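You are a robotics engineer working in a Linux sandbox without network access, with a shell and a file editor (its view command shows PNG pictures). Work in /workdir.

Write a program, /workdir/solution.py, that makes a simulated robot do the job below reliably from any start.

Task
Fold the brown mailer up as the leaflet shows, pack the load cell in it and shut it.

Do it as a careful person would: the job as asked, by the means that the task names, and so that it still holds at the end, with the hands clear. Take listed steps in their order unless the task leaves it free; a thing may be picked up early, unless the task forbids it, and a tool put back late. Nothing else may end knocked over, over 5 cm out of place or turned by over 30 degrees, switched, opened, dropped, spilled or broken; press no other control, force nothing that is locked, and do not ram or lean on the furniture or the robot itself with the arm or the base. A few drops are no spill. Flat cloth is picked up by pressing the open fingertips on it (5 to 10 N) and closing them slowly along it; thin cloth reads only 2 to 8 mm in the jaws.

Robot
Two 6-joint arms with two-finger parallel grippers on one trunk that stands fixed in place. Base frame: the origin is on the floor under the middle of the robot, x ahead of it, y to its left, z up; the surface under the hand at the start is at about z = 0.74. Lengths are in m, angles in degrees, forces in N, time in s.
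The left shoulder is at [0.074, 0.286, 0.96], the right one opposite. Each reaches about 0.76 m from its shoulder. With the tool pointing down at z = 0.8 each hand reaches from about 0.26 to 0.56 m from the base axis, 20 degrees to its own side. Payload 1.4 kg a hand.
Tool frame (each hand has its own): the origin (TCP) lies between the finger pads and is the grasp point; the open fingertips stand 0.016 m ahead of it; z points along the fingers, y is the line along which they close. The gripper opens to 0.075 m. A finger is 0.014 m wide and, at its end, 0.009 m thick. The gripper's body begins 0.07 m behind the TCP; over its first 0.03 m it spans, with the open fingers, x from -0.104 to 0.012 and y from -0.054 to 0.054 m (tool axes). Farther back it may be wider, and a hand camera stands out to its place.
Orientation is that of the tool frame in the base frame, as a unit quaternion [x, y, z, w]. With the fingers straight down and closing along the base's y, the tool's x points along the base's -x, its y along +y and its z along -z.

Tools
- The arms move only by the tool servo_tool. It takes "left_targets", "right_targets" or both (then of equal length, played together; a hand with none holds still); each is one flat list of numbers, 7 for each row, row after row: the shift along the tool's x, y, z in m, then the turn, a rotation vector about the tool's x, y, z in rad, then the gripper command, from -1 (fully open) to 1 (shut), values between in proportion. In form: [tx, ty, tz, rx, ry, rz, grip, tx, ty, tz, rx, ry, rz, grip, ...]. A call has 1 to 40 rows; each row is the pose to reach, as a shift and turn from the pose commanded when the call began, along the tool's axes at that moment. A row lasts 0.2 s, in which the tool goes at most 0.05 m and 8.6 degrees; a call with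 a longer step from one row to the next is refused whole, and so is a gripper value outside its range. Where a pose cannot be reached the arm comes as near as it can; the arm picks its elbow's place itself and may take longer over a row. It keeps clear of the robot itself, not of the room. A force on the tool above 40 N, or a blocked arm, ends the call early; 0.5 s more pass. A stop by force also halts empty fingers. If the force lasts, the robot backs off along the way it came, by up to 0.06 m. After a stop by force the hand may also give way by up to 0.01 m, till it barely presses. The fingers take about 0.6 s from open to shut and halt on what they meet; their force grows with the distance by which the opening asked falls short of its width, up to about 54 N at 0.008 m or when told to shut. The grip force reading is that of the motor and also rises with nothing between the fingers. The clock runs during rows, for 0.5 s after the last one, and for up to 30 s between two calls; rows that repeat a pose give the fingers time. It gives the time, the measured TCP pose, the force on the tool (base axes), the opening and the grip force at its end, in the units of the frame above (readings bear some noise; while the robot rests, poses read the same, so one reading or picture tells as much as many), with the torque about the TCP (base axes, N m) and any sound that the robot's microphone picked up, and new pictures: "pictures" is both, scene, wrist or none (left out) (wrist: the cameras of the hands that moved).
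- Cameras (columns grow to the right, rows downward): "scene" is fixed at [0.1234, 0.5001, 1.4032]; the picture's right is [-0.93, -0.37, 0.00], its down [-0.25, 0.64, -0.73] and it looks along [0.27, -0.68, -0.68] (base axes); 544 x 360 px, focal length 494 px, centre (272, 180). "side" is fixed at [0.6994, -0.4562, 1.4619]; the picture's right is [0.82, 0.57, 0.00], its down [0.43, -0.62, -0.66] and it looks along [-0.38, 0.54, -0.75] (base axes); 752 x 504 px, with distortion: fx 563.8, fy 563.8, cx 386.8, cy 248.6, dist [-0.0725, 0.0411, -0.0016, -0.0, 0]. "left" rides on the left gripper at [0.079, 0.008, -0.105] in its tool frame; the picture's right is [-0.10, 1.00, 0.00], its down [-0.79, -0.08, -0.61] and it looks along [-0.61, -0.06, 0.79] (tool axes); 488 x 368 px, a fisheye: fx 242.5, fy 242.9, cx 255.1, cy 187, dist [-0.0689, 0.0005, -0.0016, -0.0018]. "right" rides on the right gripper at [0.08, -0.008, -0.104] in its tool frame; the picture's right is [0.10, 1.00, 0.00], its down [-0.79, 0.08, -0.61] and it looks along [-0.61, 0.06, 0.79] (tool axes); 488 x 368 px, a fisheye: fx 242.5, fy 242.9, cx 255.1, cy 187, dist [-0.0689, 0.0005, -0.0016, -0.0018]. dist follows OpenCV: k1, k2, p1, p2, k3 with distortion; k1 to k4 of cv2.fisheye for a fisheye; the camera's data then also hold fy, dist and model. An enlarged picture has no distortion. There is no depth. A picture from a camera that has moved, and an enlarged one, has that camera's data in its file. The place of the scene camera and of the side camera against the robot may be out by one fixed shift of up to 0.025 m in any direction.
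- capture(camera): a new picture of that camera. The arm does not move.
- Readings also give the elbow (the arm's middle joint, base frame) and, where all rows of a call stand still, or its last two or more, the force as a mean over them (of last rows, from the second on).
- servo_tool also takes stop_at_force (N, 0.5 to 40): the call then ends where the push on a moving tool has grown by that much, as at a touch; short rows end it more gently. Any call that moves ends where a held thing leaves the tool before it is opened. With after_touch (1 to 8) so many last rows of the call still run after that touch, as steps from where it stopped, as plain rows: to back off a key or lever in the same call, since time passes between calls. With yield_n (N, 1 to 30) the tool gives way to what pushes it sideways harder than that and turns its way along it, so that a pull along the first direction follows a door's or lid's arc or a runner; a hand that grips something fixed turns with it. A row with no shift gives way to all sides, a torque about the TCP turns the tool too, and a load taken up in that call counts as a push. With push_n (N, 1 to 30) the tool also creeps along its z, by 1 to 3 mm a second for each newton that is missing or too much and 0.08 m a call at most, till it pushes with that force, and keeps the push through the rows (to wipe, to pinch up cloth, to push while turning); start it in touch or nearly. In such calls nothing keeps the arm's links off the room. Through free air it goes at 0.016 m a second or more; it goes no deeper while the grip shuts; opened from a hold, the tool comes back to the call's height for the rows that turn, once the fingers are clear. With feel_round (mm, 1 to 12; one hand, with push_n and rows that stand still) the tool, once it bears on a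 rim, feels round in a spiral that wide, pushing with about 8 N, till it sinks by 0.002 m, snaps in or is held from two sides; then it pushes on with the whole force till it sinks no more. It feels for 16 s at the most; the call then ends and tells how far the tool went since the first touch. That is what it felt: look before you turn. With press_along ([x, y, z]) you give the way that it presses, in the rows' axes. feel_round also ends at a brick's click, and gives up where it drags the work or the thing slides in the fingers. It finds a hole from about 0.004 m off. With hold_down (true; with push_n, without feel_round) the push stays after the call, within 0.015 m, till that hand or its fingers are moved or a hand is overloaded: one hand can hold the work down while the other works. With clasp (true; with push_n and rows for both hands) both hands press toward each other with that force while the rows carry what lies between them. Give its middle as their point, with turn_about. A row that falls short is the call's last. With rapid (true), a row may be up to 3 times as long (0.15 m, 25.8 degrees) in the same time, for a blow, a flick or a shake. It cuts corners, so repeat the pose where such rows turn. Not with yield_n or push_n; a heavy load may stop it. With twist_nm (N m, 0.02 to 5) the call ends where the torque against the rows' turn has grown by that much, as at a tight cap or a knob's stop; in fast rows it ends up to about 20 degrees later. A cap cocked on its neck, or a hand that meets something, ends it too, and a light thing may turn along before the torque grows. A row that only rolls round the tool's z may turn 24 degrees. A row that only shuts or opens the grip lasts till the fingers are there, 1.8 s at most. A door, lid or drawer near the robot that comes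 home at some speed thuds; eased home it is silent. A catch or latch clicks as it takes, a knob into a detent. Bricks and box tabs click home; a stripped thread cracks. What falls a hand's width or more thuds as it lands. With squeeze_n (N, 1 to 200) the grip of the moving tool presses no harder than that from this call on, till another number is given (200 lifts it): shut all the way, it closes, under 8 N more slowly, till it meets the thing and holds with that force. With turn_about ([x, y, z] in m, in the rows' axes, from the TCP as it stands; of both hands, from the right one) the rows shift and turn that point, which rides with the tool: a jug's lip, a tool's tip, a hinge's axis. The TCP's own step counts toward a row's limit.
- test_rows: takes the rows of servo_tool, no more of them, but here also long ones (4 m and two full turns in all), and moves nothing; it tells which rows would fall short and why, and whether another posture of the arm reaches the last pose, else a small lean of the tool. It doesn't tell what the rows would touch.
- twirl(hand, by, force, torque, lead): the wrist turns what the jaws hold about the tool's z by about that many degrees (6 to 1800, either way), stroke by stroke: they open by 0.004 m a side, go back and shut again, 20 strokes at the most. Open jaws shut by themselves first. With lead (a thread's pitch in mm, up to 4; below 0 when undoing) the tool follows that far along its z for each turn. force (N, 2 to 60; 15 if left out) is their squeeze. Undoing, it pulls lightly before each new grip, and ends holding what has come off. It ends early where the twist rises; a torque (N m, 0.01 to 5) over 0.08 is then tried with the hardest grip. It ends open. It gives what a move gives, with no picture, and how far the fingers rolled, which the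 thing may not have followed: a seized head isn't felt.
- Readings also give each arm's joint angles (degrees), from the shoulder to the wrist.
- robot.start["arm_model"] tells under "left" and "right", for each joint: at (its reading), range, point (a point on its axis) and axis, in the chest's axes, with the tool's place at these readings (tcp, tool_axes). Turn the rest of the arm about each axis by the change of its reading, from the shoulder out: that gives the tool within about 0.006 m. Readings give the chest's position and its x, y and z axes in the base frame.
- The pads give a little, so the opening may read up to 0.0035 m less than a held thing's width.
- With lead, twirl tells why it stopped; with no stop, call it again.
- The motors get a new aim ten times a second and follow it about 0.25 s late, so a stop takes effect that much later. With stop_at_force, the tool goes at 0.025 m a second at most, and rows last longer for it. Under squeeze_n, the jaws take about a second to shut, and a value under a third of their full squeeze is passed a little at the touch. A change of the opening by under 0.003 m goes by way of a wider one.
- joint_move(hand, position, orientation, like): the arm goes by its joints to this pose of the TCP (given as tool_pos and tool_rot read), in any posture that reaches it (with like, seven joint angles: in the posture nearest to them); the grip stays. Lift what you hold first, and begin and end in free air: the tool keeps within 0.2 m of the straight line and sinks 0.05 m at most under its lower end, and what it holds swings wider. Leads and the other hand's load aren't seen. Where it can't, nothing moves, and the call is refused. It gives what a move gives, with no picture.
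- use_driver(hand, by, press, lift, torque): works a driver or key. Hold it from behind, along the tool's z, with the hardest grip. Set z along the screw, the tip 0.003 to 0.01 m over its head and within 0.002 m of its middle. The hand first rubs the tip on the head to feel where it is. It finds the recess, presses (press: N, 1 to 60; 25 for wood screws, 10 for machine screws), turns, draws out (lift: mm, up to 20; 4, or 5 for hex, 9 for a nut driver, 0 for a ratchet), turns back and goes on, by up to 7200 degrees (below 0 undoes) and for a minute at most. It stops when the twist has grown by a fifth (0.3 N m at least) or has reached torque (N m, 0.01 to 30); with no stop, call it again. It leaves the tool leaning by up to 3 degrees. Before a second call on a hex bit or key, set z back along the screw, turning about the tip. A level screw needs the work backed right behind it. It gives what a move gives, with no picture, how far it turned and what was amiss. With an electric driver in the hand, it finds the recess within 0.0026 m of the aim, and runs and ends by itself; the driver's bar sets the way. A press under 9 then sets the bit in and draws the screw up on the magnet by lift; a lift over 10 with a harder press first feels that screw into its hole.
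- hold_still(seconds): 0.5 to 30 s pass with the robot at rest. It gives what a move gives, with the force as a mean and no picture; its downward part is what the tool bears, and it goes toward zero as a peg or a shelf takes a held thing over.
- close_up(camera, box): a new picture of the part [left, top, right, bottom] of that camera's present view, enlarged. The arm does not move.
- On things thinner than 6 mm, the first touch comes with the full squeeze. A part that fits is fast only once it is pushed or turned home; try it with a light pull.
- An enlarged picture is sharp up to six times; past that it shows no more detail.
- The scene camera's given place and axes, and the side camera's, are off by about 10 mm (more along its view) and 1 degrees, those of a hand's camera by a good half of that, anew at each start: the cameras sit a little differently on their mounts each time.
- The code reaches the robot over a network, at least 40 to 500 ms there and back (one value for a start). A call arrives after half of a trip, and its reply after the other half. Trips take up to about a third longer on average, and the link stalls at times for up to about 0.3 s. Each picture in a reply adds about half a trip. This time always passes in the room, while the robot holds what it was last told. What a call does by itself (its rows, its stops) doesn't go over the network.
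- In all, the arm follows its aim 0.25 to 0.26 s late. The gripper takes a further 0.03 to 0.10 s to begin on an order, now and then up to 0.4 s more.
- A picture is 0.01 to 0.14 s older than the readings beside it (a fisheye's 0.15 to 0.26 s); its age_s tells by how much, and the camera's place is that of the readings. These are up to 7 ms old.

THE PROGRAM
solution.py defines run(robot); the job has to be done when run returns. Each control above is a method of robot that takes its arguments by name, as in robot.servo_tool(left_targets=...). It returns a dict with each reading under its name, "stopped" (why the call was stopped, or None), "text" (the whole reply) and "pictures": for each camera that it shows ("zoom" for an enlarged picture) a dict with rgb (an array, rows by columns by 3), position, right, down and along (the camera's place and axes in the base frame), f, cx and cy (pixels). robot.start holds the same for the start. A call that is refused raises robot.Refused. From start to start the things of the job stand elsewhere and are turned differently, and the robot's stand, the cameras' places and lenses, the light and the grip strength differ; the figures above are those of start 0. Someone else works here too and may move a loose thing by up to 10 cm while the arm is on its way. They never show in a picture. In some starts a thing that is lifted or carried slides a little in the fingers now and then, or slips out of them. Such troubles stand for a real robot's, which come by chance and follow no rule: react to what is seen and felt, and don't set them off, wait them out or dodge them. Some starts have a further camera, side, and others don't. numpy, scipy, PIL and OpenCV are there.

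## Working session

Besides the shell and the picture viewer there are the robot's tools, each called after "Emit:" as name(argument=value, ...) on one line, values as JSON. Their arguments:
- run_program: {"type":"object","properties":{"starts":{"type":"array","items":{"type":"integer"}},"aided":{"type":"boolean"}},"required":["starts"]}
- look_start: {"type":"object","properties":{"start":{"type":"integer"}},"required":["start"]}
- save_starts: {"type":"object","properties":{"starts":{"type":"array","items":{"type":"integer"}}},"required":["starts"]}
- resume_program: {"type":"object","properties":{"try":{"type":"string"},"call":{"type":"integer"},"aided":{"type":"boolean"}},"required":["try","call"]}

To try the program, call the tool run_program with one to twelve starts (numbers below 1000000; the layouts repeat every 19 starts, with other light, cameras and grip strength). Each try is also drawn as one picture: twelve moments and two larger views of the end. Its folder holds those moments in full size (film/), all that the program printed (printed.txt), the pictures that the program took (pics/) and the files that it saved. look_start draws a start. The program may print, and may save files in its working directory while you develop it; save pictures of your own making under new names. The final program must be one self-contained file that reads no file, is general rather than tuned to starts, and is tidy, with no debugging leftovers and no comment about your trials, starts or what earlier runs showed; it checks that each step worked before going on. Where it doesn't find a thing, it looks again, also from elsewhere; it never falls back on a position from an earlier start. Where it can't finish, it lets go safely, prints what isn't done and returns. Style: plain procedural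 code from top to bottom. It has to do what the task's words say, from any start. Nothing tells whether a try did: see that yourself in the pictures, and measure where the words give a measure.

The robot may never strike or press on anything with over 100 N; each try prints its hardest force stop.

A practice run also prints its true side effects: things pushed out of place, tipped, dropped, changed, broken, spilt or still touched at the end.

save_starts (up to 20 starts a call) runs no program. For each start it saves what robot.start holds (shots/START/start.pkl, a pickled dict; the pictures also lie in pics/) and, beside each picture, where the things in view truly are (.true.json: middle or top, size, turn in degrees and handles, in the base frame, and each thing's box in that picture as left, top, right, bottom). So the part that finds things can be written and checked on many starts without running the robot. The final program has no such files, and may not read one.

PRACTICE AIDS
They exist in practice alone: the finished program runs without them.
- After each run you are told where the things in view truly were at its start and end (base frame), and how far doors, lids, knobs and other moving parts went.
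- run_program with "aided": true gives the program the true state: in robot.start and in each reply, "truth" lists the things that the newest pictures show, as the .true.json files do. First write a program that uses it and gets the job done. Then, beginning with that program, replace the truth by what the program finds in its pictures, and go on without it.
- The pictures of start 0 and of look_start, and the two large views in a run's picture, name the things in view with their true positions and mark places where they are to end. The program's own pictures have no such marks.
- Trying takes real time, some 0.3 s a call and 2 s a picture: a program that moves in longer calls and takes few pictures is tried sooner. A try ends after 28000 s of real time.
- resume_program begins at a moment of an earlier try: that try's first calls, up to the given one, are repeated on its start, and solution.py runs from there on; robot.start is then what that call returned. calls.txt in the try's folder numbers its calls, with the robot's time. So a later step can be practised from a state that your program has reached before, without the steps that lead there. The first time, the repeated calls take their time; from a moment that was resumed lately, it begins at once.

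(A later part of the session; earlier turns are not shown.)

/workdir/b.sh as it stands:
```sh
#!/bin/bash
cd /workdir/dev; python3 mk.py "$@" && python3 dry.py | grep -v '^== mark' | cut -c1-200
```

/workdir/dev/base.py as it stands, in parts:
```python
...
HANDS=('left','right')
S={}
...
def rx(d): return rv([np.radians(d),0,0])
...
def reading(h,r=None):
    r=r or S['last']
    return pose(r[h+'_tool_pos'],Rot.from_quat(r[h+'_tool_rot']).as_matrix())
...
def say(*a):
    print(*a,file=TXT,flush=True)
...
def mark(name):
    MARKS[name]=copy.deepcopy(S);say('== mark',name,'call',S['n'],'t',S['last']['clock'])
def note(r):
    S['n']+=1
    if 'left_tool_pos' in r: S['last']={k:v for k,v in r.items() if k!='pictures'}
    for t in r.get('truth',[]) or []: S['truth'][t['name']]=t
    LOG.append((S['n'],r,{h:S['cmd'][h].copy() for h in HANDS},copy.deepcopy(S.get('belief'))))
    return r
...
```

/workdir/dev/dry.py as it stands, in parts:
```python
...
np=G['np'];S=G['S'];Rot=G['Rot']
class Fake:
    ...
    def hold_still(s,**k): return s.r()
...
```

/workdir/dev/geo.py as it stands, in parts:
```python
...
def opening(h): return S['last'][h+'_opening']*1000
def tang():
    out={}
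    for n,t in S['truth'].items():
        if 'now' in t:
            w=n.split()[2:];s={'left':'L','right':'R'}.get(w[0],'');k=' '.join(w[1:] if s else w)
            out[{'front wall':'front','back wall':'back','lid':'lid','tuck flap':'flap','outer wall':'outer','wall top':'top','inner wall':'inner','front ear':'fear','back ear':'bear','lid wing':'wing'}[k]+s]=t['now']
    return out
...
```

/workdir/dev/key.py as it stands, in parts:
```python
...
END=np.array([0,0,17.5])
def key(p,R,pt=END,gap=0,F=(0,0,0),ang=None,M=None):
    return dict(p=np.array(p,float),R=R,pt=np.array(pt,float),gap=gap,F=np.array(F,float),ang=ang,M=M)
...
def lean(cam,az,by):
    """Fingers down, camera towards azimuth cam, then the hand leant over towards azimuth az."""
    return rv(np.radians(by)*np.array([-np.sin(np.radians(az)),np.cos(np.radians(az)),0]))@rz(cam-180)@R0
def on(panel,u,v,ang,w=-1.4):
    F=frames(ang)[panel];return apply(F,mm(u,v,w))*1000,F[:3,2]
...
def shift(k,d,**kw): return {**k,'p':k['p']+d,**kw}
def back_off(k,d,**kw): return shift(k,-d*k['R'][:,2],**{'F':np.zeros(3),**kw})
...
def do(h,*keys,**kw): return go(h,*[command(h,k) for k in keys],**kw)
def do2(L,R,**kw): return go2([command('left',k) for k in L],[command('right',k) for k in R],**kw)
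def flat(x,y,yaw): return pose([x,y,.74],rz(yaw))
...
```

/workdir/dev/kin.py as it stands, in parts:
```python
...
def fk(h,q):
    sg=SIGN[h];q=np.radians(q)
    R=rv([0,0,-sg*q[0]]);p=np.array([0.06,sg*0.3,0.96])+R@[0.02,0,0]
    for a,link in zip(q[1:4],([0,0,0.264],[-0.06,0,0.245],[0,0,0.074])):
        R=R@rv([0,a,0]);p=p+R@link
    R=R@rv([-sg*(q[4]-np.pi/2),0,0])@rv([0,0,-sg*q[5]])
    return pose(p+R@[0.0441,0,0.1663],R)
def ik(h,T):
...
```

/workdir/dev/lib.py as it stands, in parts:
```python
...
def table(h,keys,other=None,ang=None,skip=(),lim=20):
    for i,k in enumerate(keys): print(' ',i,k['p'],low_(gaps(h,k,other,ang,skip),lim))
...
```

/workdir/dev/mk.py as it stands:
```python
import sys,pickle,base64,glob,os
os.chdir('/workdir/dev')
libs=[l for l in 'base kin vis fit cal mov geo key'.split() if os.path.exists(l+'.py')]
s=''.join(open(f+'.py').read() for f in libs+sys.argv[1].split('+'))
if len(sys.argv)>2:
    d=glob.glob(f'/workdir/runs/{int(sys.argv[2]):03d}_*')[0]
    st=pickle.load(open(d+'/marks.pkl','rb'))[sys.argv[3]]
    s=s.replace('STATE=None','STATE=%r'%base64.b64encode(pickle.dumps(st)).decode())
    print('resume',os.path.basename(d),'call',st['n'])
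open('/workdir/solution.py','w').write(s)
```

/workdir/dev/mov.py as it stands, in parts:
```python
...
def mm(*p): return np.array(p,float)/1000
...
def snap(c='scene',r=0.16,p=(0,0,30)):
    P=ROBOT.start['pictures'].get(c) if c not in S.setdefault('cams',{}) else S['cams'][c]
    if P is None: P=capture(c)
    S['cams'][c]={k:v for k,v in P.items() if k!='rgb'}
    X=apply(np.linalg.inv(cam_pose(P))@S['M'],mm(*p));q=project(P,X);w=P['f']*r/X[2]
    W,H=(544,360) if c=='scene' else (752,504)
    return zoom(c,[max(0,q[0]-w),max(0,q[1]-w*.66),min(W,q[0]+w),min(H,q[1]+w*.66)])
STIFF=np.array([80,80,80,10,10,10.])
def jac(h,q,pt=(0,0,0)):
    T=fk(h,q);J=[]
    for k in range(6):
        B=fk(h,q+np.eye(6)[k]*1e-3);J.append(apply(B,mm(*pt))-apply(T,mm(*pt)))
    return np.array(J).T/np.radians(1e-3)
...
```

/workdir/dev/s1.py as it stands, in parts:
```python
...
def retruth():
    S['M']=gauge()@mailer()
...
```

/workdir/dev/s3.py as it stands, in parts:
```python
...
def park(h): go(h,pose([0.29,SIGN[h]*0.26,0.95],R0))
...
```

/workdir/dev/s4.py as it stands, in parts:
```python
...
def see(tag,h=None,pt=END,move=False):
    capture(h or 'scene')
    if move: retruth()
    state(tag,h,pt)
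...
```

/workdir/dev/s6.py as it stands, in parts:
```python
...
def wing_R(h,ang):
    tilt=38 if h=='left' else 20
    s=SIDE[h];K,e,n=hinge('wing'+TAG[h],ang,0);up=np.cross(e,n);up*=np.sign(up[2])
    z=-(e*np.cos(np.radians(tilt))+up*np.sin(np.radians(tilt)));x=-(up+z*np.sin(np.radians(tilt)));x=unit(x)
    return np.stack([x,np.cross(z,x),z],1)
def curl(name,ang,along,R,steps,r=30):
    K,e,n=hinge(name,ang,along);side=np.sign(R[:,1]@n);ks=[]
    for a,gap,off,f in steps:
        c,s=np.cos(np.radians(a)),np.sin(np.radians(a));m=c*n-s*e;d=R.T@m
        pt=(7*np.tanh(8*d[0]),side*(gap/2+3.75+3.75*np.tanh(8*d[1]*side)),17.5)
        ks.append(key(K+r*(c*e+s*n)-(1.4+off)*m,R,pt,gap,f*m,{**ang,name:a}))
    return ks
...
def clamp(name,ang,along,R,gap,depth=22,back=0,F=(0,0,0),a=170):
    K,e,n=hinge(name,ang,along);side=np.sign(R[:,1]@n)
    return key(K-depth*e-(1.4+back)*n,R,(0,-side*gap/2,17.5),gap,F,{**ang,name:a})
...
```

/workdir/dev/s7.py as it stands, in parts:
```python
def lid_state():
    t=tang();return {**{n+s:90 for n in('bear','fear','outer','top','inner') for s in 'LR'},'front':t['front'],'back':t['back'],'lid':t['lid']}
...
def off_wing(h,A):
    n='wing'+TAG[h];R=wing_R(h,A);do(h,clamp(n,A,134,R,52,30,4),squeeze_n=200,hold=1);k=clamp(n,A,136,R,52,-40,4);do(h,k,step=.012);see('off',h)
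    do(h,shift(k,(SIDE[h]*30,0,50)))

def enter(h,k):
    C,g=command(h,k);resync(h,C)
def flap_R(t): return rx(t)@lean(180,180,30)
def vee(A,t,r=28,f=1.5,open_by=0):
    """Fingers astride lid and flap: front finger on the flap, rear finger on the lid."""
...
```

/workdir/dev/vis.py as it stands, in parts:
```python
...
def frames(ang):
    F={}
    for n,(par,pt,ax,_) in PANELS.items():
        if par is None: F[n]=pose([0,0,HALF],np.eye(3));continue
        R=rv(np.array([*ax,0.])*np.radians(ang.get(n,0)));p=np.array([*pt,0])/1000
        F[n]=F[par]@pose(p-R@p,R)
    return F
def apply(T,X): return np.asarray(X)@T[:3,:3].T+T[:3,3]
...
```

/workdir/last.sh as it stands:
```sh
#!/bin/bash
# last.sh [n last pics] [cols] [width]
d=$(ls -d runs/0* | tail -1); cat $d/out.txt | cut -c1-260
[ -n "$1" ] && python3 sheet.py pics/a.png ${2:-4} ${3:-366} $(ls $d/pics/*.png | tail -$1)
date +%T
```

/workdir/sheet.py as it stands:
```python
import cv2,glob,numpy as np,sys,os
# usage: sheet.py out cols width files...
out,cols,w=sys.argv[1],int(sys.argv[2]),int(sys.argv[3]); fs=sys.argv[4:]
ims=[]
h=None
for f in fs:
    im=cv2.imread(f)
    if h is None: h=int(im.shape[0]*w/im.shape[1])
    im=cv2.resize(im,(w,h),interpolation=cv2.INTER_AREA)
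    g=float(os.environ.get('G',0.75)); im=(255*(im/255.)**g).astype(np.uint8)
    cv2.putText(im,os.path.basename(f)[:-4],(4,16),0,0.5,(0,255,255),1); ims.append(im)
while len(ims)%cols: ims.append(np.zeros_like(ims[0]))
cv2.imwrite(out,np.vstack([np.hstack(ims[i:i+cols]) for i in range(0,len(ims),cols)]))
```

View /workdir/pics/a.png

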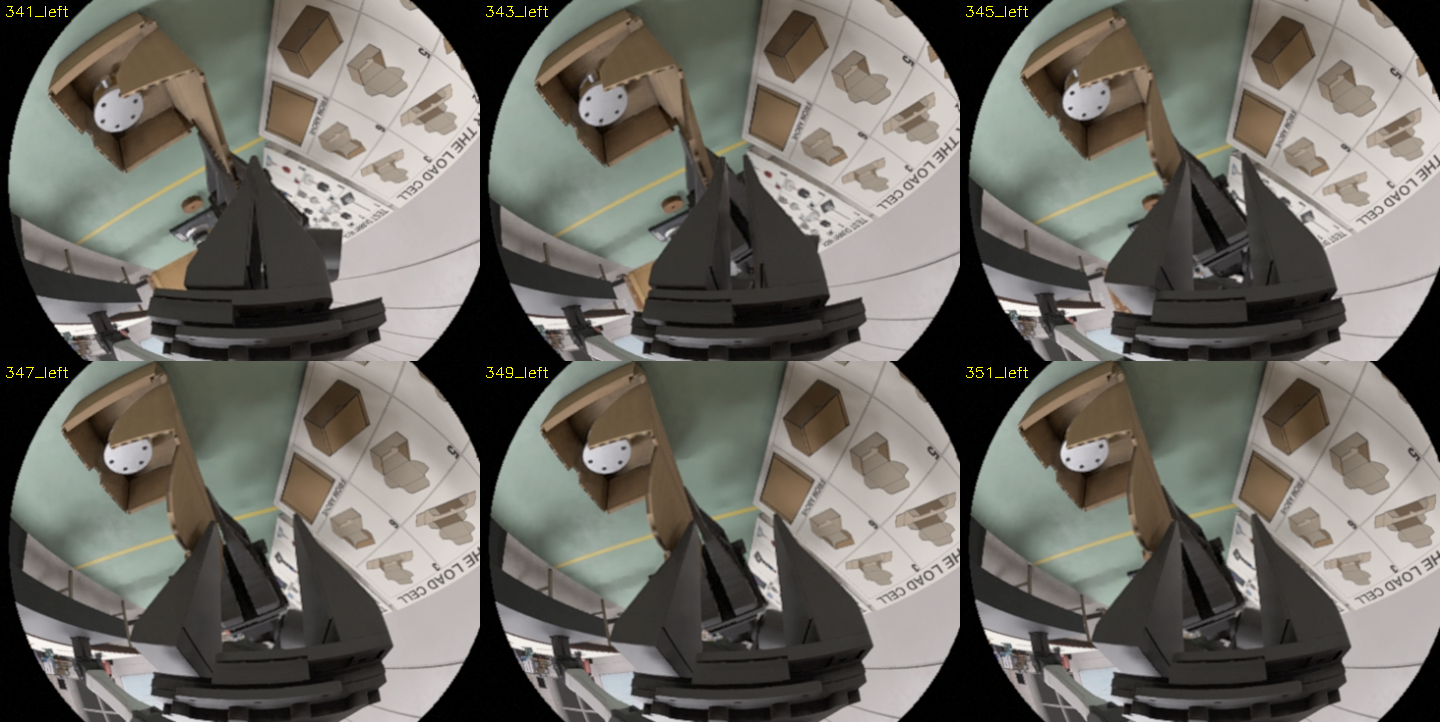

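```bash
cd /workdir/dev; cat >> s7.py <<'E'
def flap_pinch(A,a,gap=0,r=10,tilt=30,F=(0,0,0)):
    B={**A,'flap':a};P=frames(B)['flap'];R=rx(A['back']+A['lid']+a-90)@lean(180,180,tilt)
    return key(apply(P,mm(-5,177.6+r,0))*1000,R,END,gap,F,B)
def wrench(h,pt=END):
    q=ik(h,reading(h))[0];tau=STIFF*np.radians(ik(h,S['cmd'][h])[0]-q);T=fk(h,q)
    Jw=np.array([Rot.from_matrix(fk(h,q+np.eye(6)[k]*1e-3)[:3,:3]@T[:3,:3].T).as_rotvec() for k in range(6)]).T/np.radians(1e-3)
    w=np.linalg.solve(np.r_[jac(h,q,pt),Jw].T,tau);R=S['M'][:3,:3].T;return R@w[:3],R@w[3:]*100
E
cat > a16.py <<'E'
exec(open('/workdir/dev/lib.py').read());[exec(open(f+'.py').read(),globals()) for f in('s3','s4','s5','s6','s7')]
S['dq']={h:np.zeros(6) for h in HANDS};S['M']=flat(.464,.09,-88)
A={'front':86,'back':80,'lid':6,'wingL':92,'wingR':172,**{n+t:90 for n in('bear','fear','outer','top','inner') for t in 'LR'}}
H=clamp('wingR',A,134,wing_R('right',A),0,30,-2.8)
for tilt in (15,30,45,60):
    print(tilt);table('left',[flap_pinch(A,a,tilt=tilt) for a in (0,30,60,80,100,120)],H,skip=('flap',),lim=25)
E
python3 a16.py
```

```text
15
  0 [ -5.   59.1 144. ] reach=-18 flap=-1 hands=2 lid=7
  1 [ -5.  54. 143.] hands=-4 flap=-1 lid=7
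  2 [ -5.   50.1 139.6] flap=-1 lid=7 hands=16
  3 [ -5.   48.7 136.5] flap=-1 lid=7 reach=21
  4 [ -5.   48.5 133. ] reach=-19 flap=-1 lid=6 deck=15 front=17 outerR=17 innerR=18 topR=18 fearR=20 wingR=23
  5 [ -5.   49.4 129.7] reach=-42 flap=-1 innerR=-1 outerR=-1 topR=-1 front=-1 fearR=-1 lid=2 table=5 tipz=5 outerL=16 wingR=18 innerL=18 topL=18 fearL=18 base=23
30
  0 [ -5.   59.1 144. ] flap=-1 lid=5 reach=13 hands=24
  1 [ -5.  54. 143.] flap=-1 lid=5 hands=22
  2 [ -5.   50.1 139.6] flap=-1 lid=5
  3 [ -5.   48.7 136.5] flap=-1 lid=5 reach=13
  4 [ -5.   48.5 133. ] reach=-22 flap=-1 lid=4 front=17 deck=17 innerL=18 topL=19 outerL=19 wingL=22 fearL=22 wingR=24
  5 [ -5.   49.4 129.7] reach=-42 flap=-1 front=-1 innerL=-1 topL=0 lid=0 outerL=5 table=7 tipz=7 fearL=9 bearL=11 wingL=15 innerR=16 topR=16 base=19 fearR=20 outerR=21 wingR=22
45
  0 [ -5.   59.1 144. ] flap=-1 lid=4
  1 [ -5.  54. 143.] flap=-1 lid=3
  2 [ -5.   50.1 139.6] flap=-1 lid=3
  3 [ -5.   48.7 136.5] flap=-1 lid=3 reach=10 wingL=13
  4 [ -5.   48.5 133. ] reach=-22 flap=-1 lid=2 wingL=6 front=17 innerL=18 topL=18 outerL=19 fearL=22
  5 [ -5.   49.4 129.7] reach=-41 flap=-1 outerL=-1 innerL=-1 front=-1 lid=-1 topL=-1 wingL=-0 fearL=2 bearL=9 table=15 tipz=15 base=19 wingR=23 back=24
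60
  0 [ -5.   59.1 144. ] flap=-1 lid=2
  1 [ -5.  54. 143.] flap=-1 lid=2
  2 [ -5.   50.1 139.6] flap=-1 lid=2 wingL=15
  3 [ -5.   48.7 136.5] flap=-1 wingL=2 lid=2 reach=10
  4 [ -5.   48.5 133. ] reach=-17 flap=-1 wingL=-1 lid=1 front=17 innerL=17 topL=17 outerL=18 fearL=20
  5 [ -5.   49.4 129.7] reach=-35 flap=-1 topL=-1 wingL=-1 innerL=-1 front=-1 outerL=-1 lid=-1 fearL=0 bearL=9 table=19 tipz=19 base=19 back=20
```

```bash
cd /workdir/dev; cat > e19.py <<'E'
def main():
    S['only']='front back lid flap wingL wingR'.split();retruth();h='left'
    A=lid_state();H=lambda F:clamp('wingR',A,134,wing_R('right',A),0,30,-2.8,F=F)
    P=lambda *a,**k:flap_pinch(A,*a,tilt=38,**k);k=P(0,36)
    enter(h,shift(back_off(k,60),(0,0,10)));do(h,back_off(k,50),hold=1);do(h,k,step=.01,hold=1);do(h,P(0),squeeze_n=50,hold=1);see('pinch %.1f'%opening(h),h)
    for a in (10,20,30,45,60,75):
        do(h,P(a),turn=5,hold=1);see('%d %.1f'%(a,opening(h)),h);say('   ',*wrench(h))
    mark('bent')
    do(h,P(55),P(40),turn=5,hold=1);see('40',h);say('   ',*wrench(h));k=P(40,36);do(h,k,squeeze_n=200);do(h,back_off(k,50),step=.015);see('rest',h)
    a=tang()['flap']
    ks=[curl('flap',A,-5,flap_R(t),[s],34)[0] for *s,t in ((a,0,12,0,20),(a+8,10,0,3,20),(55,30,0,5.5,15),(70,44,0,6,10),(90,44,0,6,8),(105,42,0,6,5))]
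    do(h,shift(back_off(k,50),(0,0,40)),shift(ks[0],(0,0,40)),ks[0],hold=1)
    for k in ks[1:]:
        do2([k],[H((0,-.6*k['F'][1],-7))],step=.01,hold=1);see('%d'%(k['ang']['flap']),h,k['pt']);say('   ',k['p'],*wrench(h,k['pt']))
    V=lambda l,b,t,r,**k:vee({**A,'lid':l,'flap':b},t,r,**k)
    assert tang()['flap']>80
    do2([V(A['lid'],108,0,26,f=0)],[H((0,0,-7))],step=.008,turn=4,hold=2,squeeze_n=30);see('vee %.1f'%opening(h),h);mark('vee')
    do('right',H((0,0,0)),hold=1);off_wing('right',A);see('wing',h,move=True);mark('offR')
    for a in ((20,112,0,26),(35,115,0,26),(50,115,5,26),(65,115,10,24),(75,112,15,22)):
        do(h,V(*a),step=.008,turn=4,hold=1);see('%d %.1f'%(a[0],opening(h)),h)
    mark('in');snap('scene',.12);snap('side',.12)
E
cd ..; ./b.sh s1+s3+s4+s5+s6+s7+e19 56 wingL | grep -v rtable
```

```text
resume 056_start10 call 280
  File "solution.py", line 33, in run
  File "solution.py", line 742, in main
  File "solution.py", line 721, in enter
  File "solution.py", line 429, in command
    if ik(h,C)[1]<0.5 or m<-5: raise RuntimeError(f'out of reach {h} {q} {k["p"]}')
RuntimeError: out of reach left [  8.6  62.3  18.2  96.3  51.5 -69.9] [-41.9  65.5 200.9]
```

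Emit:
resume_program(try="056_start10", call=280, aided=true)

```text
start 10: the program ran to its end; ended at 451 s after 0 calls; force stops 0; side effects: cell box lid is still touched; cell box right dust is still touched; picture: runs/060_start10/film.png
truly, at the start (base frame, m): brown mailer middle [0.4, 0.043, 0.741], turned -73.0 degrees; load cell middle [0.547, -0.141, 0.758], turned 27.0 degrees; brown mailer inside top [0.404, 0.044, 0.743], turned -73.0 degrees; brown mailer left front ear middle [0.31, 0.108, 0.741], turned to -0.0 degrees (shut 90.0, open 0.0); red cable nut middle [0.435, -0.377, 0.897], turned -90.0 degrees; brown mailer left outer wall middle [0.371, 0.137, 0.741], turned to -0.0 degrees (shut 90.0, open 0.0); cable bushing middle [0.435, -0.377, 0.881], turned -90.0 degrees; brown mailer left wall top middle [0.363, 0.163, 0.741], turned to -0.0 degrees (shut 90.0, open 0.0); brown mailer front wall middle [0.335, 0.023, 0.741], turned to 0.0 degrees (shut 90.0, open 0.0); blue head plate middle [0.435, -0.377, 0.869], turned -90.0 degrees; brown mailer left inner wall middle [0.355, 0.189, 0.741], turned to -0.0 degrees (shut 90.0, open 0.0); rubber middle [0.435, -0.377, 0.855], turned -90.0 degrees; neck disc middle [0.435, -0.377, 0.842], turned -90.0 degrees; brown mailer left back ear middle [0.438, 0.148, 0.741], turned to 0.0 degrees (shut 90.0, open 0.0); rubber middle [0.435, -0.377, 0.83], turned -90.0 degrees; brown mailer back wall middle [0.466, 0.064, 0.741], turned to -0.0 degrees (shut 90.0, open 0.0)
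truly, at the end (base frame, m): brown mailer middle [0.468, 0.096, 0.741], turned -87.0 degrees; load cell middle [0.459, 0.098, 0.761], turned -1.0 degrees; brown mailer inside top [0.472, 0.096, 0.743], turned -87.0 degrees; brown mailer right lid wing middle [0.523, 0.054, 0.832], turned to 172.0 degrees (shut 90.0, open 0.0); brown mailer lid middle [0.523, 0.099, 0.832], turned to 6.1 degrees (shut 90.0, open 0.0); brown mailer right wall top middle [0.471, 0.026, 0.791], turned to 79.5 degrees (shut 90.0, open 0.0); brown mailer right back ear middle [0.501, 0.028, 0.767], turned to 89.2 degrees (shut 90.0, open 0.0); brown mailer tuck flap middle [0.527, 0.099, 0.895], turned to 1.4 degrees (shut 90.0, open 0.0); brown mailer right inner wall middle [0.471, 0.03, 0.768], turned to 99.6 degrees (shut 90.0, open 0.0); brown mailer back wall middle [0.516, 0.099, 0.766], turned to 80.2 degrees (shut 90.0, open 0.0); brown mailer right outer wall middle [0.472, 0.023, 0.766], turned to 89.4 degrees (shut 90.0, open 0.0); brown mailer left lid wing middle [0.503, 0.16, 0.833], turned to 91.4 degrees (shut 90.0, open 0.0); brown mailer front wall middle [0.422, 0.094, 0.765], turned to 86.2 degrees (shut 90.0, open 0.0); brown mailer left wall top middle [0.465, 0.166, 0.791], turned to 81.5 degrees (shut 90.0, open 0.0); brown mailer left back ear middle [0.494, 0.168, 0.767], turned to 89.2 degrees (shut 90.0, open 0.0); brown mailer left inner wall middle [0.465, 0.163, 0.768], turned to 97.6 degrees (shut 90.0, open 0.0)
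truly, parts that move: brown mailer left front ear turns from 90 (shut) to 0 (open) degrees: -0 at the start, -0 to -0 on the way, -0 at the end; brown mailer left outer wall turns from 90 (shut) to 0 (open) degrees: -0 at the start, -0 to -0 on the way, -0 at the end; brown mailer left wall top turns from 90 (shut) to 0 (open) degrees: -0 at the start, -0 to 81.5 on the way, 81.5 at the end; brown mailer front wall turns from 90 (shut) to 0 (open) degrees: 0 at the start, 0 to 86.2 on the way, 86.2 at the end; brown mailer left inner wall turns from 90 (shut) to 0 (open) degrees: -0 at the start, -0 to 97.6 on the way, 97.6 at the end; brown mailer left back ear turns from 90 (shut) to 0 (open) degrees: 0 at the start, 0 to 89.2 on the way, 89.2 at the end; brown mailer back wall turns from 90 (shut) to 0 (open) degrees: -0 at the start, -0 to 80.2 on the way, 80.2 at the end; brown mailer right lid wing turns from 90 (shut) to 0 (open) degrees: 172 at the start, 172 to 172 on the way, 172 at the end
```

```bash
cd /workdir; ./last.sh 6 3 480
```

```text
  File "solution.py", line 33, in run
  File "solution.py", line 742, in main
  File "solution.py", line 721, in enter
  File "solution.py", line 429, in command
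    if ik(h,C)[1]<0.5 or m<-5: raise RuntimeError(f'out of reach {h} {q} {k["p"]}')
RuntimeError: out of reach left [  8.9  65.   12.6  99.6  51.5 -70.8] [-41.9  65.5 200.9]
== mark end call 280 t 451.8
11:32:59ls: cannot access 'runs/060_start10/pics/*.png': No such file or directory
Traceback (most recent call last):
  File "/workdir/sheet.py", line 13, in <module>
    cv2.imwrite(out,np.vstack([np.hstack(ims[i:i+cols]) for i in range(0,len(ims),cols)]))
                    ~~~~~~~~~^^^^^^^^^^^^^^^^^^^^^^^^^^^^^^^^^^^^^^^^^^^^^^^^^^^^^^^^^^^^
ValueError: need at least one array to concatenate
```

View /workdir/pics/a.png

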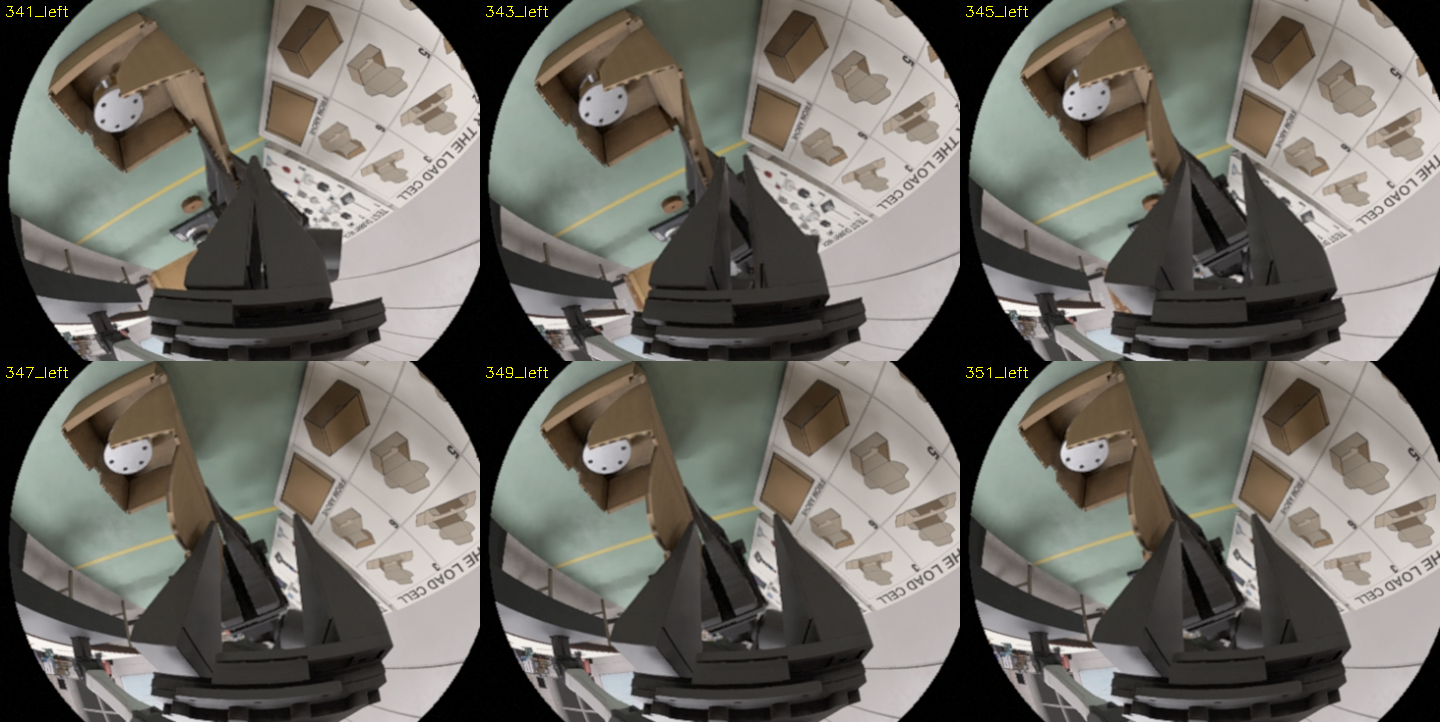

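```bash
cd /workdir/dev; python3 - <<'E'
s=open('e19.py').read()
s=s.replace("enter(h,shift(back_off(k,60),(0,0,10)));do(h,back_off(k,50),hold=1);","enter(h,shift(k,(-100,0,15)));do(h,shift(k,(-70,0,12)),hold=1);")
s=s.replace("do(h,shift(back_off(k,50),(0,0,40)),shift(ks[0],(0,0,40)),ks[0],hold=1)","do(h,shift(back_off(k,50),(0,0,20)),shift(ks[0],(0,0,25)),ks[0],hold=1)")
s=s.replace("    a=tang()['flap']","    a=max(tang()['flap'],25)").replace("assert tang()['flap']>80","assert tang()['flap']>80 or __name__=='dry'")
open('e19.py','w').write(s)
E
cd ..; ./b.sh s1+s3+s4+s5+s6+s7+e19 56 wingL | grep -v rtable | grep -v '^ *\['
```

```text
resume 056_start10 call 280
```

Emit:
resume_program(try="056_start10", call=280, aided=true)

```text
start 10: the program ran to its end; ended at 500 s after 53 calls; force stops 0; side effects: cell box lid is still touched; cell box flap is still touched; picture: runs/061_start10/film.png
truly, at the start (base frame, m): brown mailer middle [0.4, 0.043, 0.741], turned -73.0 degrees; load cell middle [0.547, -0.141, 0.758], turned 27.0 degrees; brown mailer inside top [0.404, 0.044, 0.743], turned -73.0 degrees; brown mailer left front ear middle [0.31, 0.108, 0.741], turned to -0.0 degrees (shut 90.0, open 0.0); red cable nut middle [0.435, -0.377, 0.897], turned -90.0 degrees; brown mailer left outer wall middle [0.371, 0.137, 0.741], turned to -0.0 degrees (shut 90.0, open 0.0); cable bushing middle [0.435, -0.377, 0.881], turned -90.0 degrees; brown mailer left wall top middle [0.363, 0.163, 0.741], turned to -0.0 degrees (shut 90.0, open 0.0); brown mailer front wall middle [0.335, 0.023, 0.741], turned to 0.0 degrees (shut 90.0, open 0.0); blue head plate middle [0.435, -0.377, 0.869], turned -90.0 degrees; brown mailer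 left inner wall middle [0.355, 0.189, 0.741], turned to -0.0 degrees (shut 90.0, open 0.0); rubber middle [0.435, -0.377, 0.855], turned -90.0 degrees; neck disc middle [0.435, -0.377, 0.842], turned -90.0 degrees; brown mailer left back ear middle [0.438, 0.148, 0.741], turned to 0.0 degrees (shut 90.0, open 0.0); rubber middle [0.435, -0.377, 0.83], turned -90.0 degrees; brown mailer back wall middle [0.466, 0.064, 0.741], turned to -0.0 degrees (shut 90.0, open 0.0)
truly, at the end (base frame, m): brown mailer middle [0.467, 0.094, 0.741], turned -87.0 degrees; load cell middle [0.457, 0.096, 0.761], turned -1.0 degrees; brown mailer inside top [0.471, 0.094, 0.743], turned -87.0 degrees; brown mailer tuck flap middle [0.439, 0.093, 0.818], turned to 118.3 degrees (shut 90.0, open 0.0); brown mailer lid middle [0.476, 0.095, 0.815], turned to 54.6 degrees (shut 90.0, open 0.0); brown mailer left lid wing middle [0.462, 0.156, 0.801], turned to 91.4 degrees (shut 90.0, open 0.0); brown mailer front wall middle [0.42, 0.091, 0.765], turned to 82.2 degrees (shut 90.0, open 0.0); brown mailer right lid wing middle [0.469, 0.036, 0.801], turned to 102.9 degrees (shut 90.0, open 0.0); brown mailer left wall top middle [0.463, 0.164, 0.791], turned to 81.5 degrees (shut 90.0, open 0.0); brown mailer left inner wall middle [0.463, 0.161, 0.768], turned to 97.5 degrees (shut 90.0, open 0.0); brown mailer right wall top middle [0.471, 0.024, 0.791], turned to 79.5 degrees (shut 90.0, open 0.0); brown mailer back wall middle [0.511, 0.097, 0.766], turned to 90.7 degrees (shut 90.0, open 0.0); brown mailer left front ear middle [0.434, 0.163, 0.767], turned to 89.3 degrees (shut 90.0, open 0.0); brown mailer left outer wall middle [0.463, 0.168, 0.766], turned to 89.5 degrees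 (shut 90.0, open 0.0); brown mailer right inner wall middle [0.471, 0.028, 0.768], turned to 99.5 degrees (shut 90.0, open 0.0); brown mailer right front ear middle [0.442, 0.023, 0.767], turned to 89.3 degrees (shut 90.0, open 0.0)
truly, parts that move: brown mailer left front ear turns from 90 (shut) to 0 (open) degrees: -0 at the start, -0 to 89.3 on the way, 89.3 at the end; brown mailer left outer wall turns from 90 (shut) to 0 (open) degrees: -0 at the start, -0 to 89.5 on the way, 89.5 at the end; brown mailer left wall top turns from 90 (shut) to 0 (open) degrees: -0 at the start, -0 to 81.5 on the way, 81.5 at the end; brown mailer front wall turns from 90 (shut) to 0 (open) degrees: 0 at the start, 0 to 86.2 on the way, 82.2 at the end; brown mailer left inner wall turns from 90 (shut) to 0 (open) degrees: -0 at the start, -0 to 97.6 on the way, 97.5 at the end; brown mailer left back ear turns from 90 (shut) to 0 (open) degrees: 0 at the start, 0 to 89.3 on the way, 89.3 at the end; brown mailer back wall turns from 90 (shut) to 0 (open) degrees: -0 at the start, -0 to 90.7 on the way, 90.7 at the end; brown mailer right lid wing turns from 90 (shut) to 0 (open) degrees: 172 at the start, 102.9 to 172 on the way, 102.9 at the end
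```

```bash
cd /workdir; ./last.sh 6 3 480
```

```text
pinch 2.0 t 456.6 l [ -5.3  61.6 146.2] F [ 0.1 -0.  -0.6] | front=86.0 back=80.2 lid=6.0 wingL=91.4 wingR=172.0 | [0.468, 0.096, 0.741] -87.0 0
10 1.9 t 458.3 l [ -5.6  58.8 145.1] F [ 0.2  0.5 -0.7] | front=85.9 back=80.2 lid=5.9 wingL=91.4 wingR=172.0 flap=9.2 | [0.468, 0.096, 0.741] -87.0 0
    [ 0.5 -8.3 -2.7] [217.  -41.9 154.2]
20 1.9 t 460.1 l [ -6.1  57.2 144. ] F [ 0.2  0.6 -0.6] | front=85.9 back=80.1 lid=5.4 wingL=91.4 wingR=172.0 flap=19.3 | [0.467, 0.096, 0.741] -87.0 0
    [ 1.  -6.7 -2. ] [177.5 -27.6 124.5]
30 1.9 t 461.7 l [ -6.5  55.8 142.5] F [ 0.2  0.6 -0.5] | front=85.8 back=79.9 lid=5.1 wingL=91.4 wingR=172.0 flap=29.3 | [0.466, 0.095, 0.741] -86.0 0
    [ 1.1 -5.2 -1.2] [134.7  -9.   87.8]
45 1.9 t 463.5 l [ -7.   54.4 140.9] F [ 0.5  1.2 -0.6] | front=85.7 back=79.6 lid=4.7 wingL=91.4 wingR=172.0 flap=44.2 | [0.466, 0.095, 0.741] -85.0 0
    [ 0.7 -7.6 -2.1] [193.4 -37.1  97.8]
60 2.2 t 465.3 l [ -9.1  53.3 140.8] F [ 1.7  3.  -1.9] | front=85.7 back=79.3 lid=4.4 wingL=91.4 wingR=172.0 flap=59.6 | [0.466, 0.091, 0.744] -85.0 2
    [ 3.6 -0.8 -3. ] [84.6 21.5 61.9]
75 1.8 t 467.1 l [ -8.2  51.6 139. ] F [ 1.3  2.6 -1.1] | front=85.7 back=79.2 lid=5.6 wingL=91.4 wingR=172.0 flap=73.9 | [0.467, 0.09, 0.744] -85.0 2
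    [ 3.4  1.4 -3.9] [86.5  5.3 46.7]
== mark bent call 297 t 467.1
40 t 469.9 l [ -4.4  53.5 141.5] F [-0.4 -0.2  0.1] | front=85.6 back=79.2 lid=5.3 wingL=91.4 wingR=172.0 flap=41.6 | [0.464, 0.091, 0.742] -88.0 0
    [2.6 4.8 1.7] [-129.8   76.7   -3.4]
rest t 472.5 l [-34.6  33.7 173.7] F [-0.7 -1.4  1.2] | front=85.5 back=79.1 lid=4.7 wingL=91.4 wingR=172.0 flap=43.7 | [0.463, 0.092, 0.743] -88.0 1
51 t 476.4 l [ -7.4  37.3 159.7] F [ 0.6 -1.9 -2.9] | front=85.4 back=79.1 lid=5.2 wingL=91.4 wingR=172.0 flap=45.4 | [0.463, 0.093, 0.742] -89.0 1
    [ -5.   36.6 158.2] [ 0.9 -2.  -2.8] [2.2 7.6 2.7]
55 t 477.8 l [ -8.5  29.9 154.3] F [ 0.7 -3.3 -4.3] | front=85.3 back=79.1 lid=6.0 wingL=91.4 wingR=172.0 flap=56.1 | [0.464, 0.093, 0.742] -88.0 1
    [ -5.   35.3 156.8] [ 2.2  3.8 -2.1] [-190.1   62.   -49. ]
70 t 479.2 l [ -9.   22.8 141.4] F [ 0.2 -2.7 -3.6] | front=85.3 back=79.1 lid=6.5 wingL=91.4 wingR=172.0 flap=81.7 | [0.464, 0.093, 0.742] -88.0 1
    [ -5.   30.2 149.5] [ 4.5 14.4  1.6] [-447.7  166.7 -137.3]
90 t 480.6 l [ -9.9  24.4 132.6] F [ 0.4 -1.1 -4.7] | front=85.3 back=79.1 lid=5.9 wingL=91.4 wingR=172.0 flap=96.4 | [0.464, 0.093, 0.742] -88.0 0
    [ -5.   26.6 138.3] [ 2.6  8.7 -2. ] [-252.5   85.2  -80. ]
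105 t 482.3 l [ -9.2  31.6 127.4] F [ 0.5 -0.2 -5.2] | front=85.2 back=79.1 lid=5.4 wingL=91.4 wingR=172.0 flap=108.2 | [0.464, 0.093, 0.741] -88.0 0
    [ -5.   26.6 129.4] [ 3.1 11.6 -2.1] [-306.   101.2  -95.8]
vee 27.1 t 484.1 l [ -0.6  48.9 134.1] F [ 0.4 -0.3 -0.3] | front=85.2 back=79.1 lid=4.7 wingL=91.4 wingR=172.0 flap=105.8 | [0.464, 0.093, 0.741] -88.0 0
== mark vee call 315 t 484.1
off t 488.4 r [103.7  34.2  87.3] F [0.1 0.4 0.9] | front=85.1 back=79.1 lid=5.2 wingL=91.4 wingR=103.5 flap=104.2 | [0.464, 0.095, 0.741] -88.0 0
wing t 489.6 l [ -1.   48.9 134.5] F [ 0.4 -0.2 -0.4] | front=85.1 back=79.1 lid=5.2 wingL=91.4 wingR=103.5 flap=104.0 | [0.464, 0.095, 0.741] -88.0 0
== mark offR call 321 t 489.6
20 27.0 t 491.6 l [ -0.1  28.7 131.5] F [ 0.9 -0.9 -2.8] | front=85.0 back=81.3 lid=14.6 wingL=91.4 wingR=103.5 flap=98.5 | [0.464, 0.095, 0.741] -88.0 0
35 27.9 t 493.7 l [  0.4   7.5 116.6] F [ 0.7 -0.2 -3.2] | front=82.7 back=88.0 lid=22.1 wingL=91.4 wingR=103.4 flap=109.0 | [0.464, 0.095, 0.741] -88.0 0
50 30.0 t 495.8 l [  1.6  -1.5 103.9] F [ 0.8 -0.1 -4.1] | front=82.5 back=88.8 lid=30.6 wingL=91.4 wingR=103.3 flap=116.8 | [0.464, 0.095, 0.741] -88.0 0
65 34.8 t 497.9 l [ 1.4 -9.5 89.3] F [ 1.1  1.  -5.5] | front=82.4 back=89.9 lid=40.8 wingL=91.4 wingR=103.2 flap=118.3 | [0.464, 0.095, 0.741] -88.0 0
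75 34.8 t 499.3 l [  3.  -12.8  77.1] F [ 0.7  1.1 -4.7] | front=82.3 back=90.0 lid=54.1 wingL=91.4 wingR=103.1 flap=114.9 | [0.467, 0.094, 0.741] -87.0 0
== mark in call 331 t 499.3
== mark end call 333 t 499.3
11:36:00
```

View /workdir/pics/a.png

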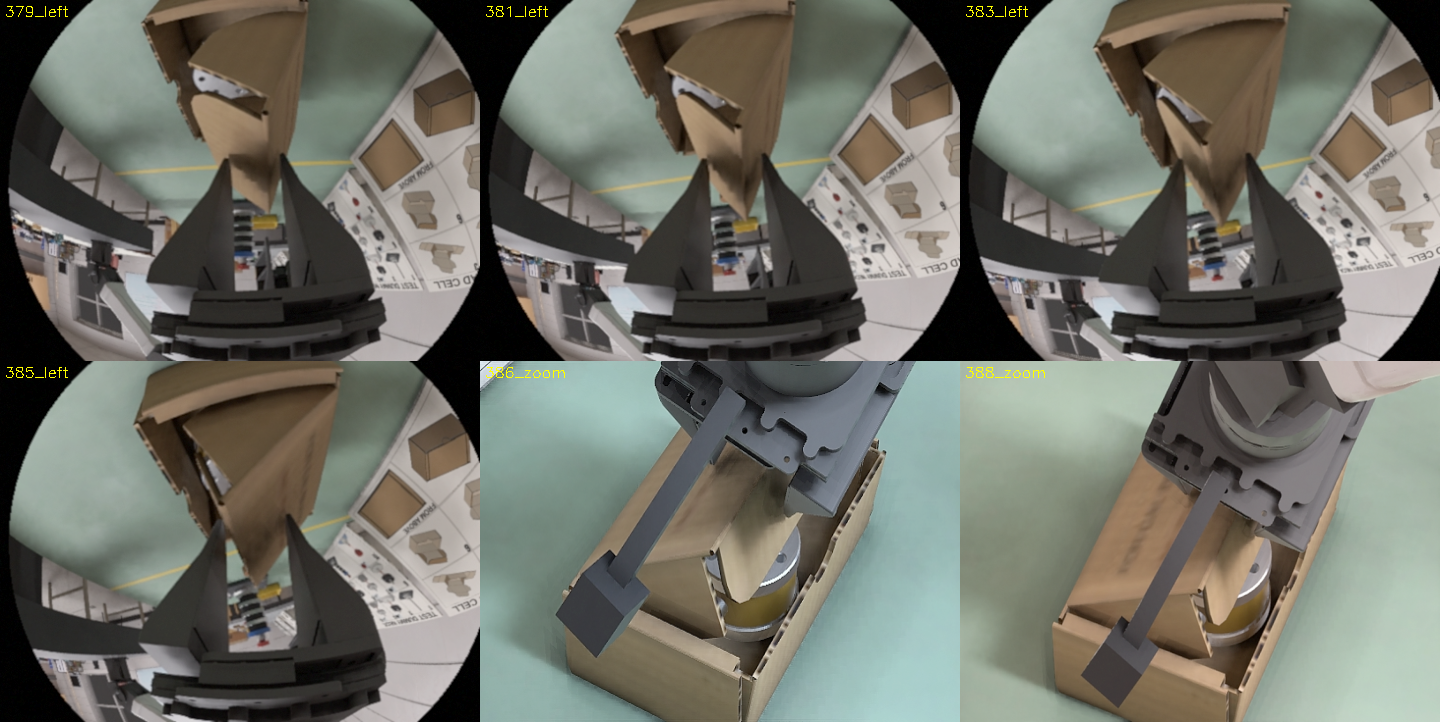

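```bash
cd /workdir/dev; cat >> s7.py <<'E'
def lid_press(A,t,gap,f,v=152):
    R=flap_R(t);P,n=on('lid',-5,v,A);side=np.sign(R[1,1]);d=R.T@n
    return key(P,R,(7*np.tanh(8*d[0]),side*(gap/2+3.75+3.75*np.tanh(8*d[1]*side)),17.5),gap,f*n,dict(A))
E
cat > e20.py <<'E'
def main():
    S['only']='front back lid flap wingL wingR'.split();retruth();h='left'
    A={**lid_state(),'back':90}
    V=lambda l,b,t,r,**k:vee({**A,'lid':l,'flap':b},t,r,**k)
    for a in ((60,107,15,22),(70,103,15,20)):
        do(h,V(*a,f=3.5),step=.008,turn=4,hold=1);see('%d %.1f'%(a[0],opening(h)),h)
    P=lambda l,*a:lid_press({**A,'lid':l,'flap':90},*a)
    do(h,P(72,5,50,3.5),P(72,0,60,3.5),step=.008,turn=4,hold=1,squeeze_n=200);see('open',h)
    for l,f in ((82,4),(90,5),(90,10)):
        do(h,P(l,0,60,f),step=.008,hold=1);see('%d'%l,h)
    mark('down')
    k=P(90,0,60,0);do(h,k,shift(k,(0,0,15)),shift(k,(-30,0,50)),step=.008,hold=1);see('off',h)
    note(ROBOT.hold_still(seconds=10));see('later',h);mark('off')
    park(h);park('right');snap('scene',.12);snap('side',.12)
E
cd ..; ./b.sh s1+s3+s4+s5+s6+s7+e20 61 in
```

```text
resume 061_start10 call 331
```

Emit:
resume_program(try="061_start10", call=331, aided=true)

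```text
start 10: the program ran to its end; ended at 532 s after 20 calls; force stops 0; side effects: none; picture: runs/062_start10/film.png
truly, at the start (base frame, m): brown mailer middle [0.4, 0.043, 0.741], turned -73.0 degrees; load cell middle [0.547, -0.141, 0.758], turned 27.0 degrees; brown mailer inside top [0.404, 0.044, 0.743], turned -73.0 degrees; brown mailer left front ear middle [0.31, 0.108, 0.741], turned to -0.0 degrees (shut 90.0, open 0.0); red cable nut middle [0.435, -0.377, 0.897], turned -90.0 degrees; brown mailer left outer wall middle [0.371, 0.137, 0.741], turned to -0.0 degrees (shut 90.0, open 0.0); cable bushing middle [0.435, -0.377, 0.881], turned -90.0 degrees; brown mailer left wall top middle [0.363, 0.163, 0.741], turned to -0.0 degrees (shut 90.0, open 0.0); brown mailer front wall middle [0.335, 0.023, 0.741], turned to 0.0 degrees (shut 90.0, open 0.0); blue head plate middle [0.435, -0.377, 0.869], turned -90.0 degrees; brown mailer left inner wall middle [0.355, 0.189, 0.741], turned to -0.0 degrees (shut 90.0, open 0.0); rubber middle [0.435, -0.377, 0.855], turned -90.0 degrees; neck disc middle [0.435, -0.377, 0.842], turned -90.0 degrees; brown mailer left back ear middle [0.438, 0.148, 0.741], turned to 0.0 degrees (shut 90.0, open 0.0); rubber middle [0.435, -0.377, 0.83], turned -90.0 degrees; brown mailer back wall middle [0.466, 0.064, 0.741], turned to -0.0 degrees (shut 90.0, open 0.0)
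truly, at the end (base frame, m): brown mailer middle [0.458, 0.096, 0.741], turned -86.0 degrees; load cell middle [0.451, 0.098, 0.761], turned 0.0 degrees; brown mailer inside top [0.462, 0.096, 0.743], turned -86.0 degrees; red cable nut middle [0.435, -0.377, 0.897], turned -90.0 degrees; cable bushing middle [0.435, -0.377, 0.881], turned -90.0 degrees; blue head plate middle [0.435, -0.377, 0.869], turned -90.0 degrees; rubber middle [0.435, -0.377, 0.855], turned -90.0 degrees; neck disc middle [0.435, -0.377, 0.842], turned -90.0 degrees; rubber middle [0.435, -0.377, 0.83], turned -90.0 degrees; neck disc middle [0.435, -0.377, 0.817], turned -90.0 degrees; rubber middle [0.435, -0.377, 0.805], turned -90.0 degrees; neck disc middle [0.435, -0.377, 0.792], turned -90.0 degrees; brown mailer left front ear middle [0.423, 0.164, 0.768], turned to 89.3 degrees (shut 90.0, open 0.0); brown mailer left wall top middle [0.453, 0.166, 0.791], turned to 81.5 degrees (shut 90.0, open 0.0); rubber middle [0.435, -0.377, 0.78], turned -90.0 degrees; brown mailer left outer wall middle [0.453, 0.169, 0.766], turned to 89.4 degrees (shut 90.0, open 0.0)
truly, parts that move: brown mailer left front ear turns from 90 (shut) to 0 (open) degrees: -0 at the start, -0 to 89.3 on the way, 89.3 at the end; brown mailer left outer wall turns from 90 (shut) to 0 (open) degrees: -0 at the start, -0 to 89.4 on the way, 89.4 at the end; brown mailer left wall top turns from 90 (shut) to 0 (open) degrees: -0 at the start, -0 to 81.5 on the way, 81.5 at the end; brown mailer front wall turns from 90 (shut) to 0 (open) degrees: 0 at the start, 0 to 86.2 on the way, 78.6 at the end; brown mailer left inner wall turns from 90 (shut) to 0 (open) degrees: -0 at the start, -0 to 97.6 on the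 way, 97.6 at the end; brown mailer left back ear turns from 90 (shut) to 0 (open) degrees: 0 at the start, 0 to 89.3 on the way, 89.3 at the end; brown mailer back wall turns from 90 (shut) to 0 (open) degrees: -0 at the start, -0 to 88.2 on the way, 88.2 at the end; brown mailer right lid wing turns from 90 (shut) to 0 (open) degrees: 172 at the start, 103.3 to 172 on the way, 103.3 at the end
```

```bash
cd /workdir; ./last.sh 6 3 480
```

```text
60 32.3 t 500.5 l [ -1.8 -31.6  70.6] F [-0.3 -1.4 -1.5] | front=79.2 back=88.1 lid=70.7 wingL=91.4 wingR=103.3 flap=90.0 | [0.463, 0.096, 0.741] -87.0 0
70 37.6 t 502.4 l [ -0.8 -30.9  66.3] F [ 0.6  0.1 -5. ] | front=78.9 back=88.1 lid=72.0 wingL=91.4 wingR=103.3 flap=91.1 | [0.462, 0.096, 0.741] -87.0 0
open t 504.4 l [ -0.9 -42.   69.6] F [-0.  -2.1 -1.5] | front=78.7 back=88.2 lid=71.5 wingL=91.4 wingR=103.3 flap=89.8 | [0.458, 0.096, 0.741] -86.0 0
82 t 505.8 l [ -0.8 -43.9  63.1] F [ 0.4 -1.5 -3.7] | front=78.6 back=88.2 lid=79.1 wingL=91.4 wingR=103.3 flap=90.2 | [0.458, 0.096, 0.741] -86.0 0
90 t 507.2 l [ -0.8 -45.6  53.2] F [ 0.1 -1.5 -3.7] | front=78.6 back=88.2 lid=91.0 wingL=91.4 wingR=103.3 flap=86.1 | [0.458, 0.096, 0.741] -86.0 0
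90 t 509.0 l [ -3.3 -48.6  49. ] F [-0.  -2.4 -7.2] | front=78.6 back=88.2 lid=95.0 wingL=91.4 wingR=103.3 flap=83.7 | [0.458, 0.096, 0.741] -86.0 0
== mark down call 343 t 509.0
off t 513.0 l [-29.2 -49.8 101.6] F [-0.2 -0.1  1.7] | front=78.6 back=88.2 lid=94.9 wingL=91.3 wingR=103.3 flap=83.6 | [0.458, 0.096, 0.741] -86.0 0
later t 523.8 l [-29.2 -49.6 102. ] F [-0.2 -0.2  1.6] | front=78.6 back=88.2 lid=94.9 wingL=91.3 wingR=103.3 flap=83.6 | [0.458, 0.096, 0.741] -86.0 0
== mark off call 347 t 523.8
== mark end call 351 t 531.2
11:39:29
```

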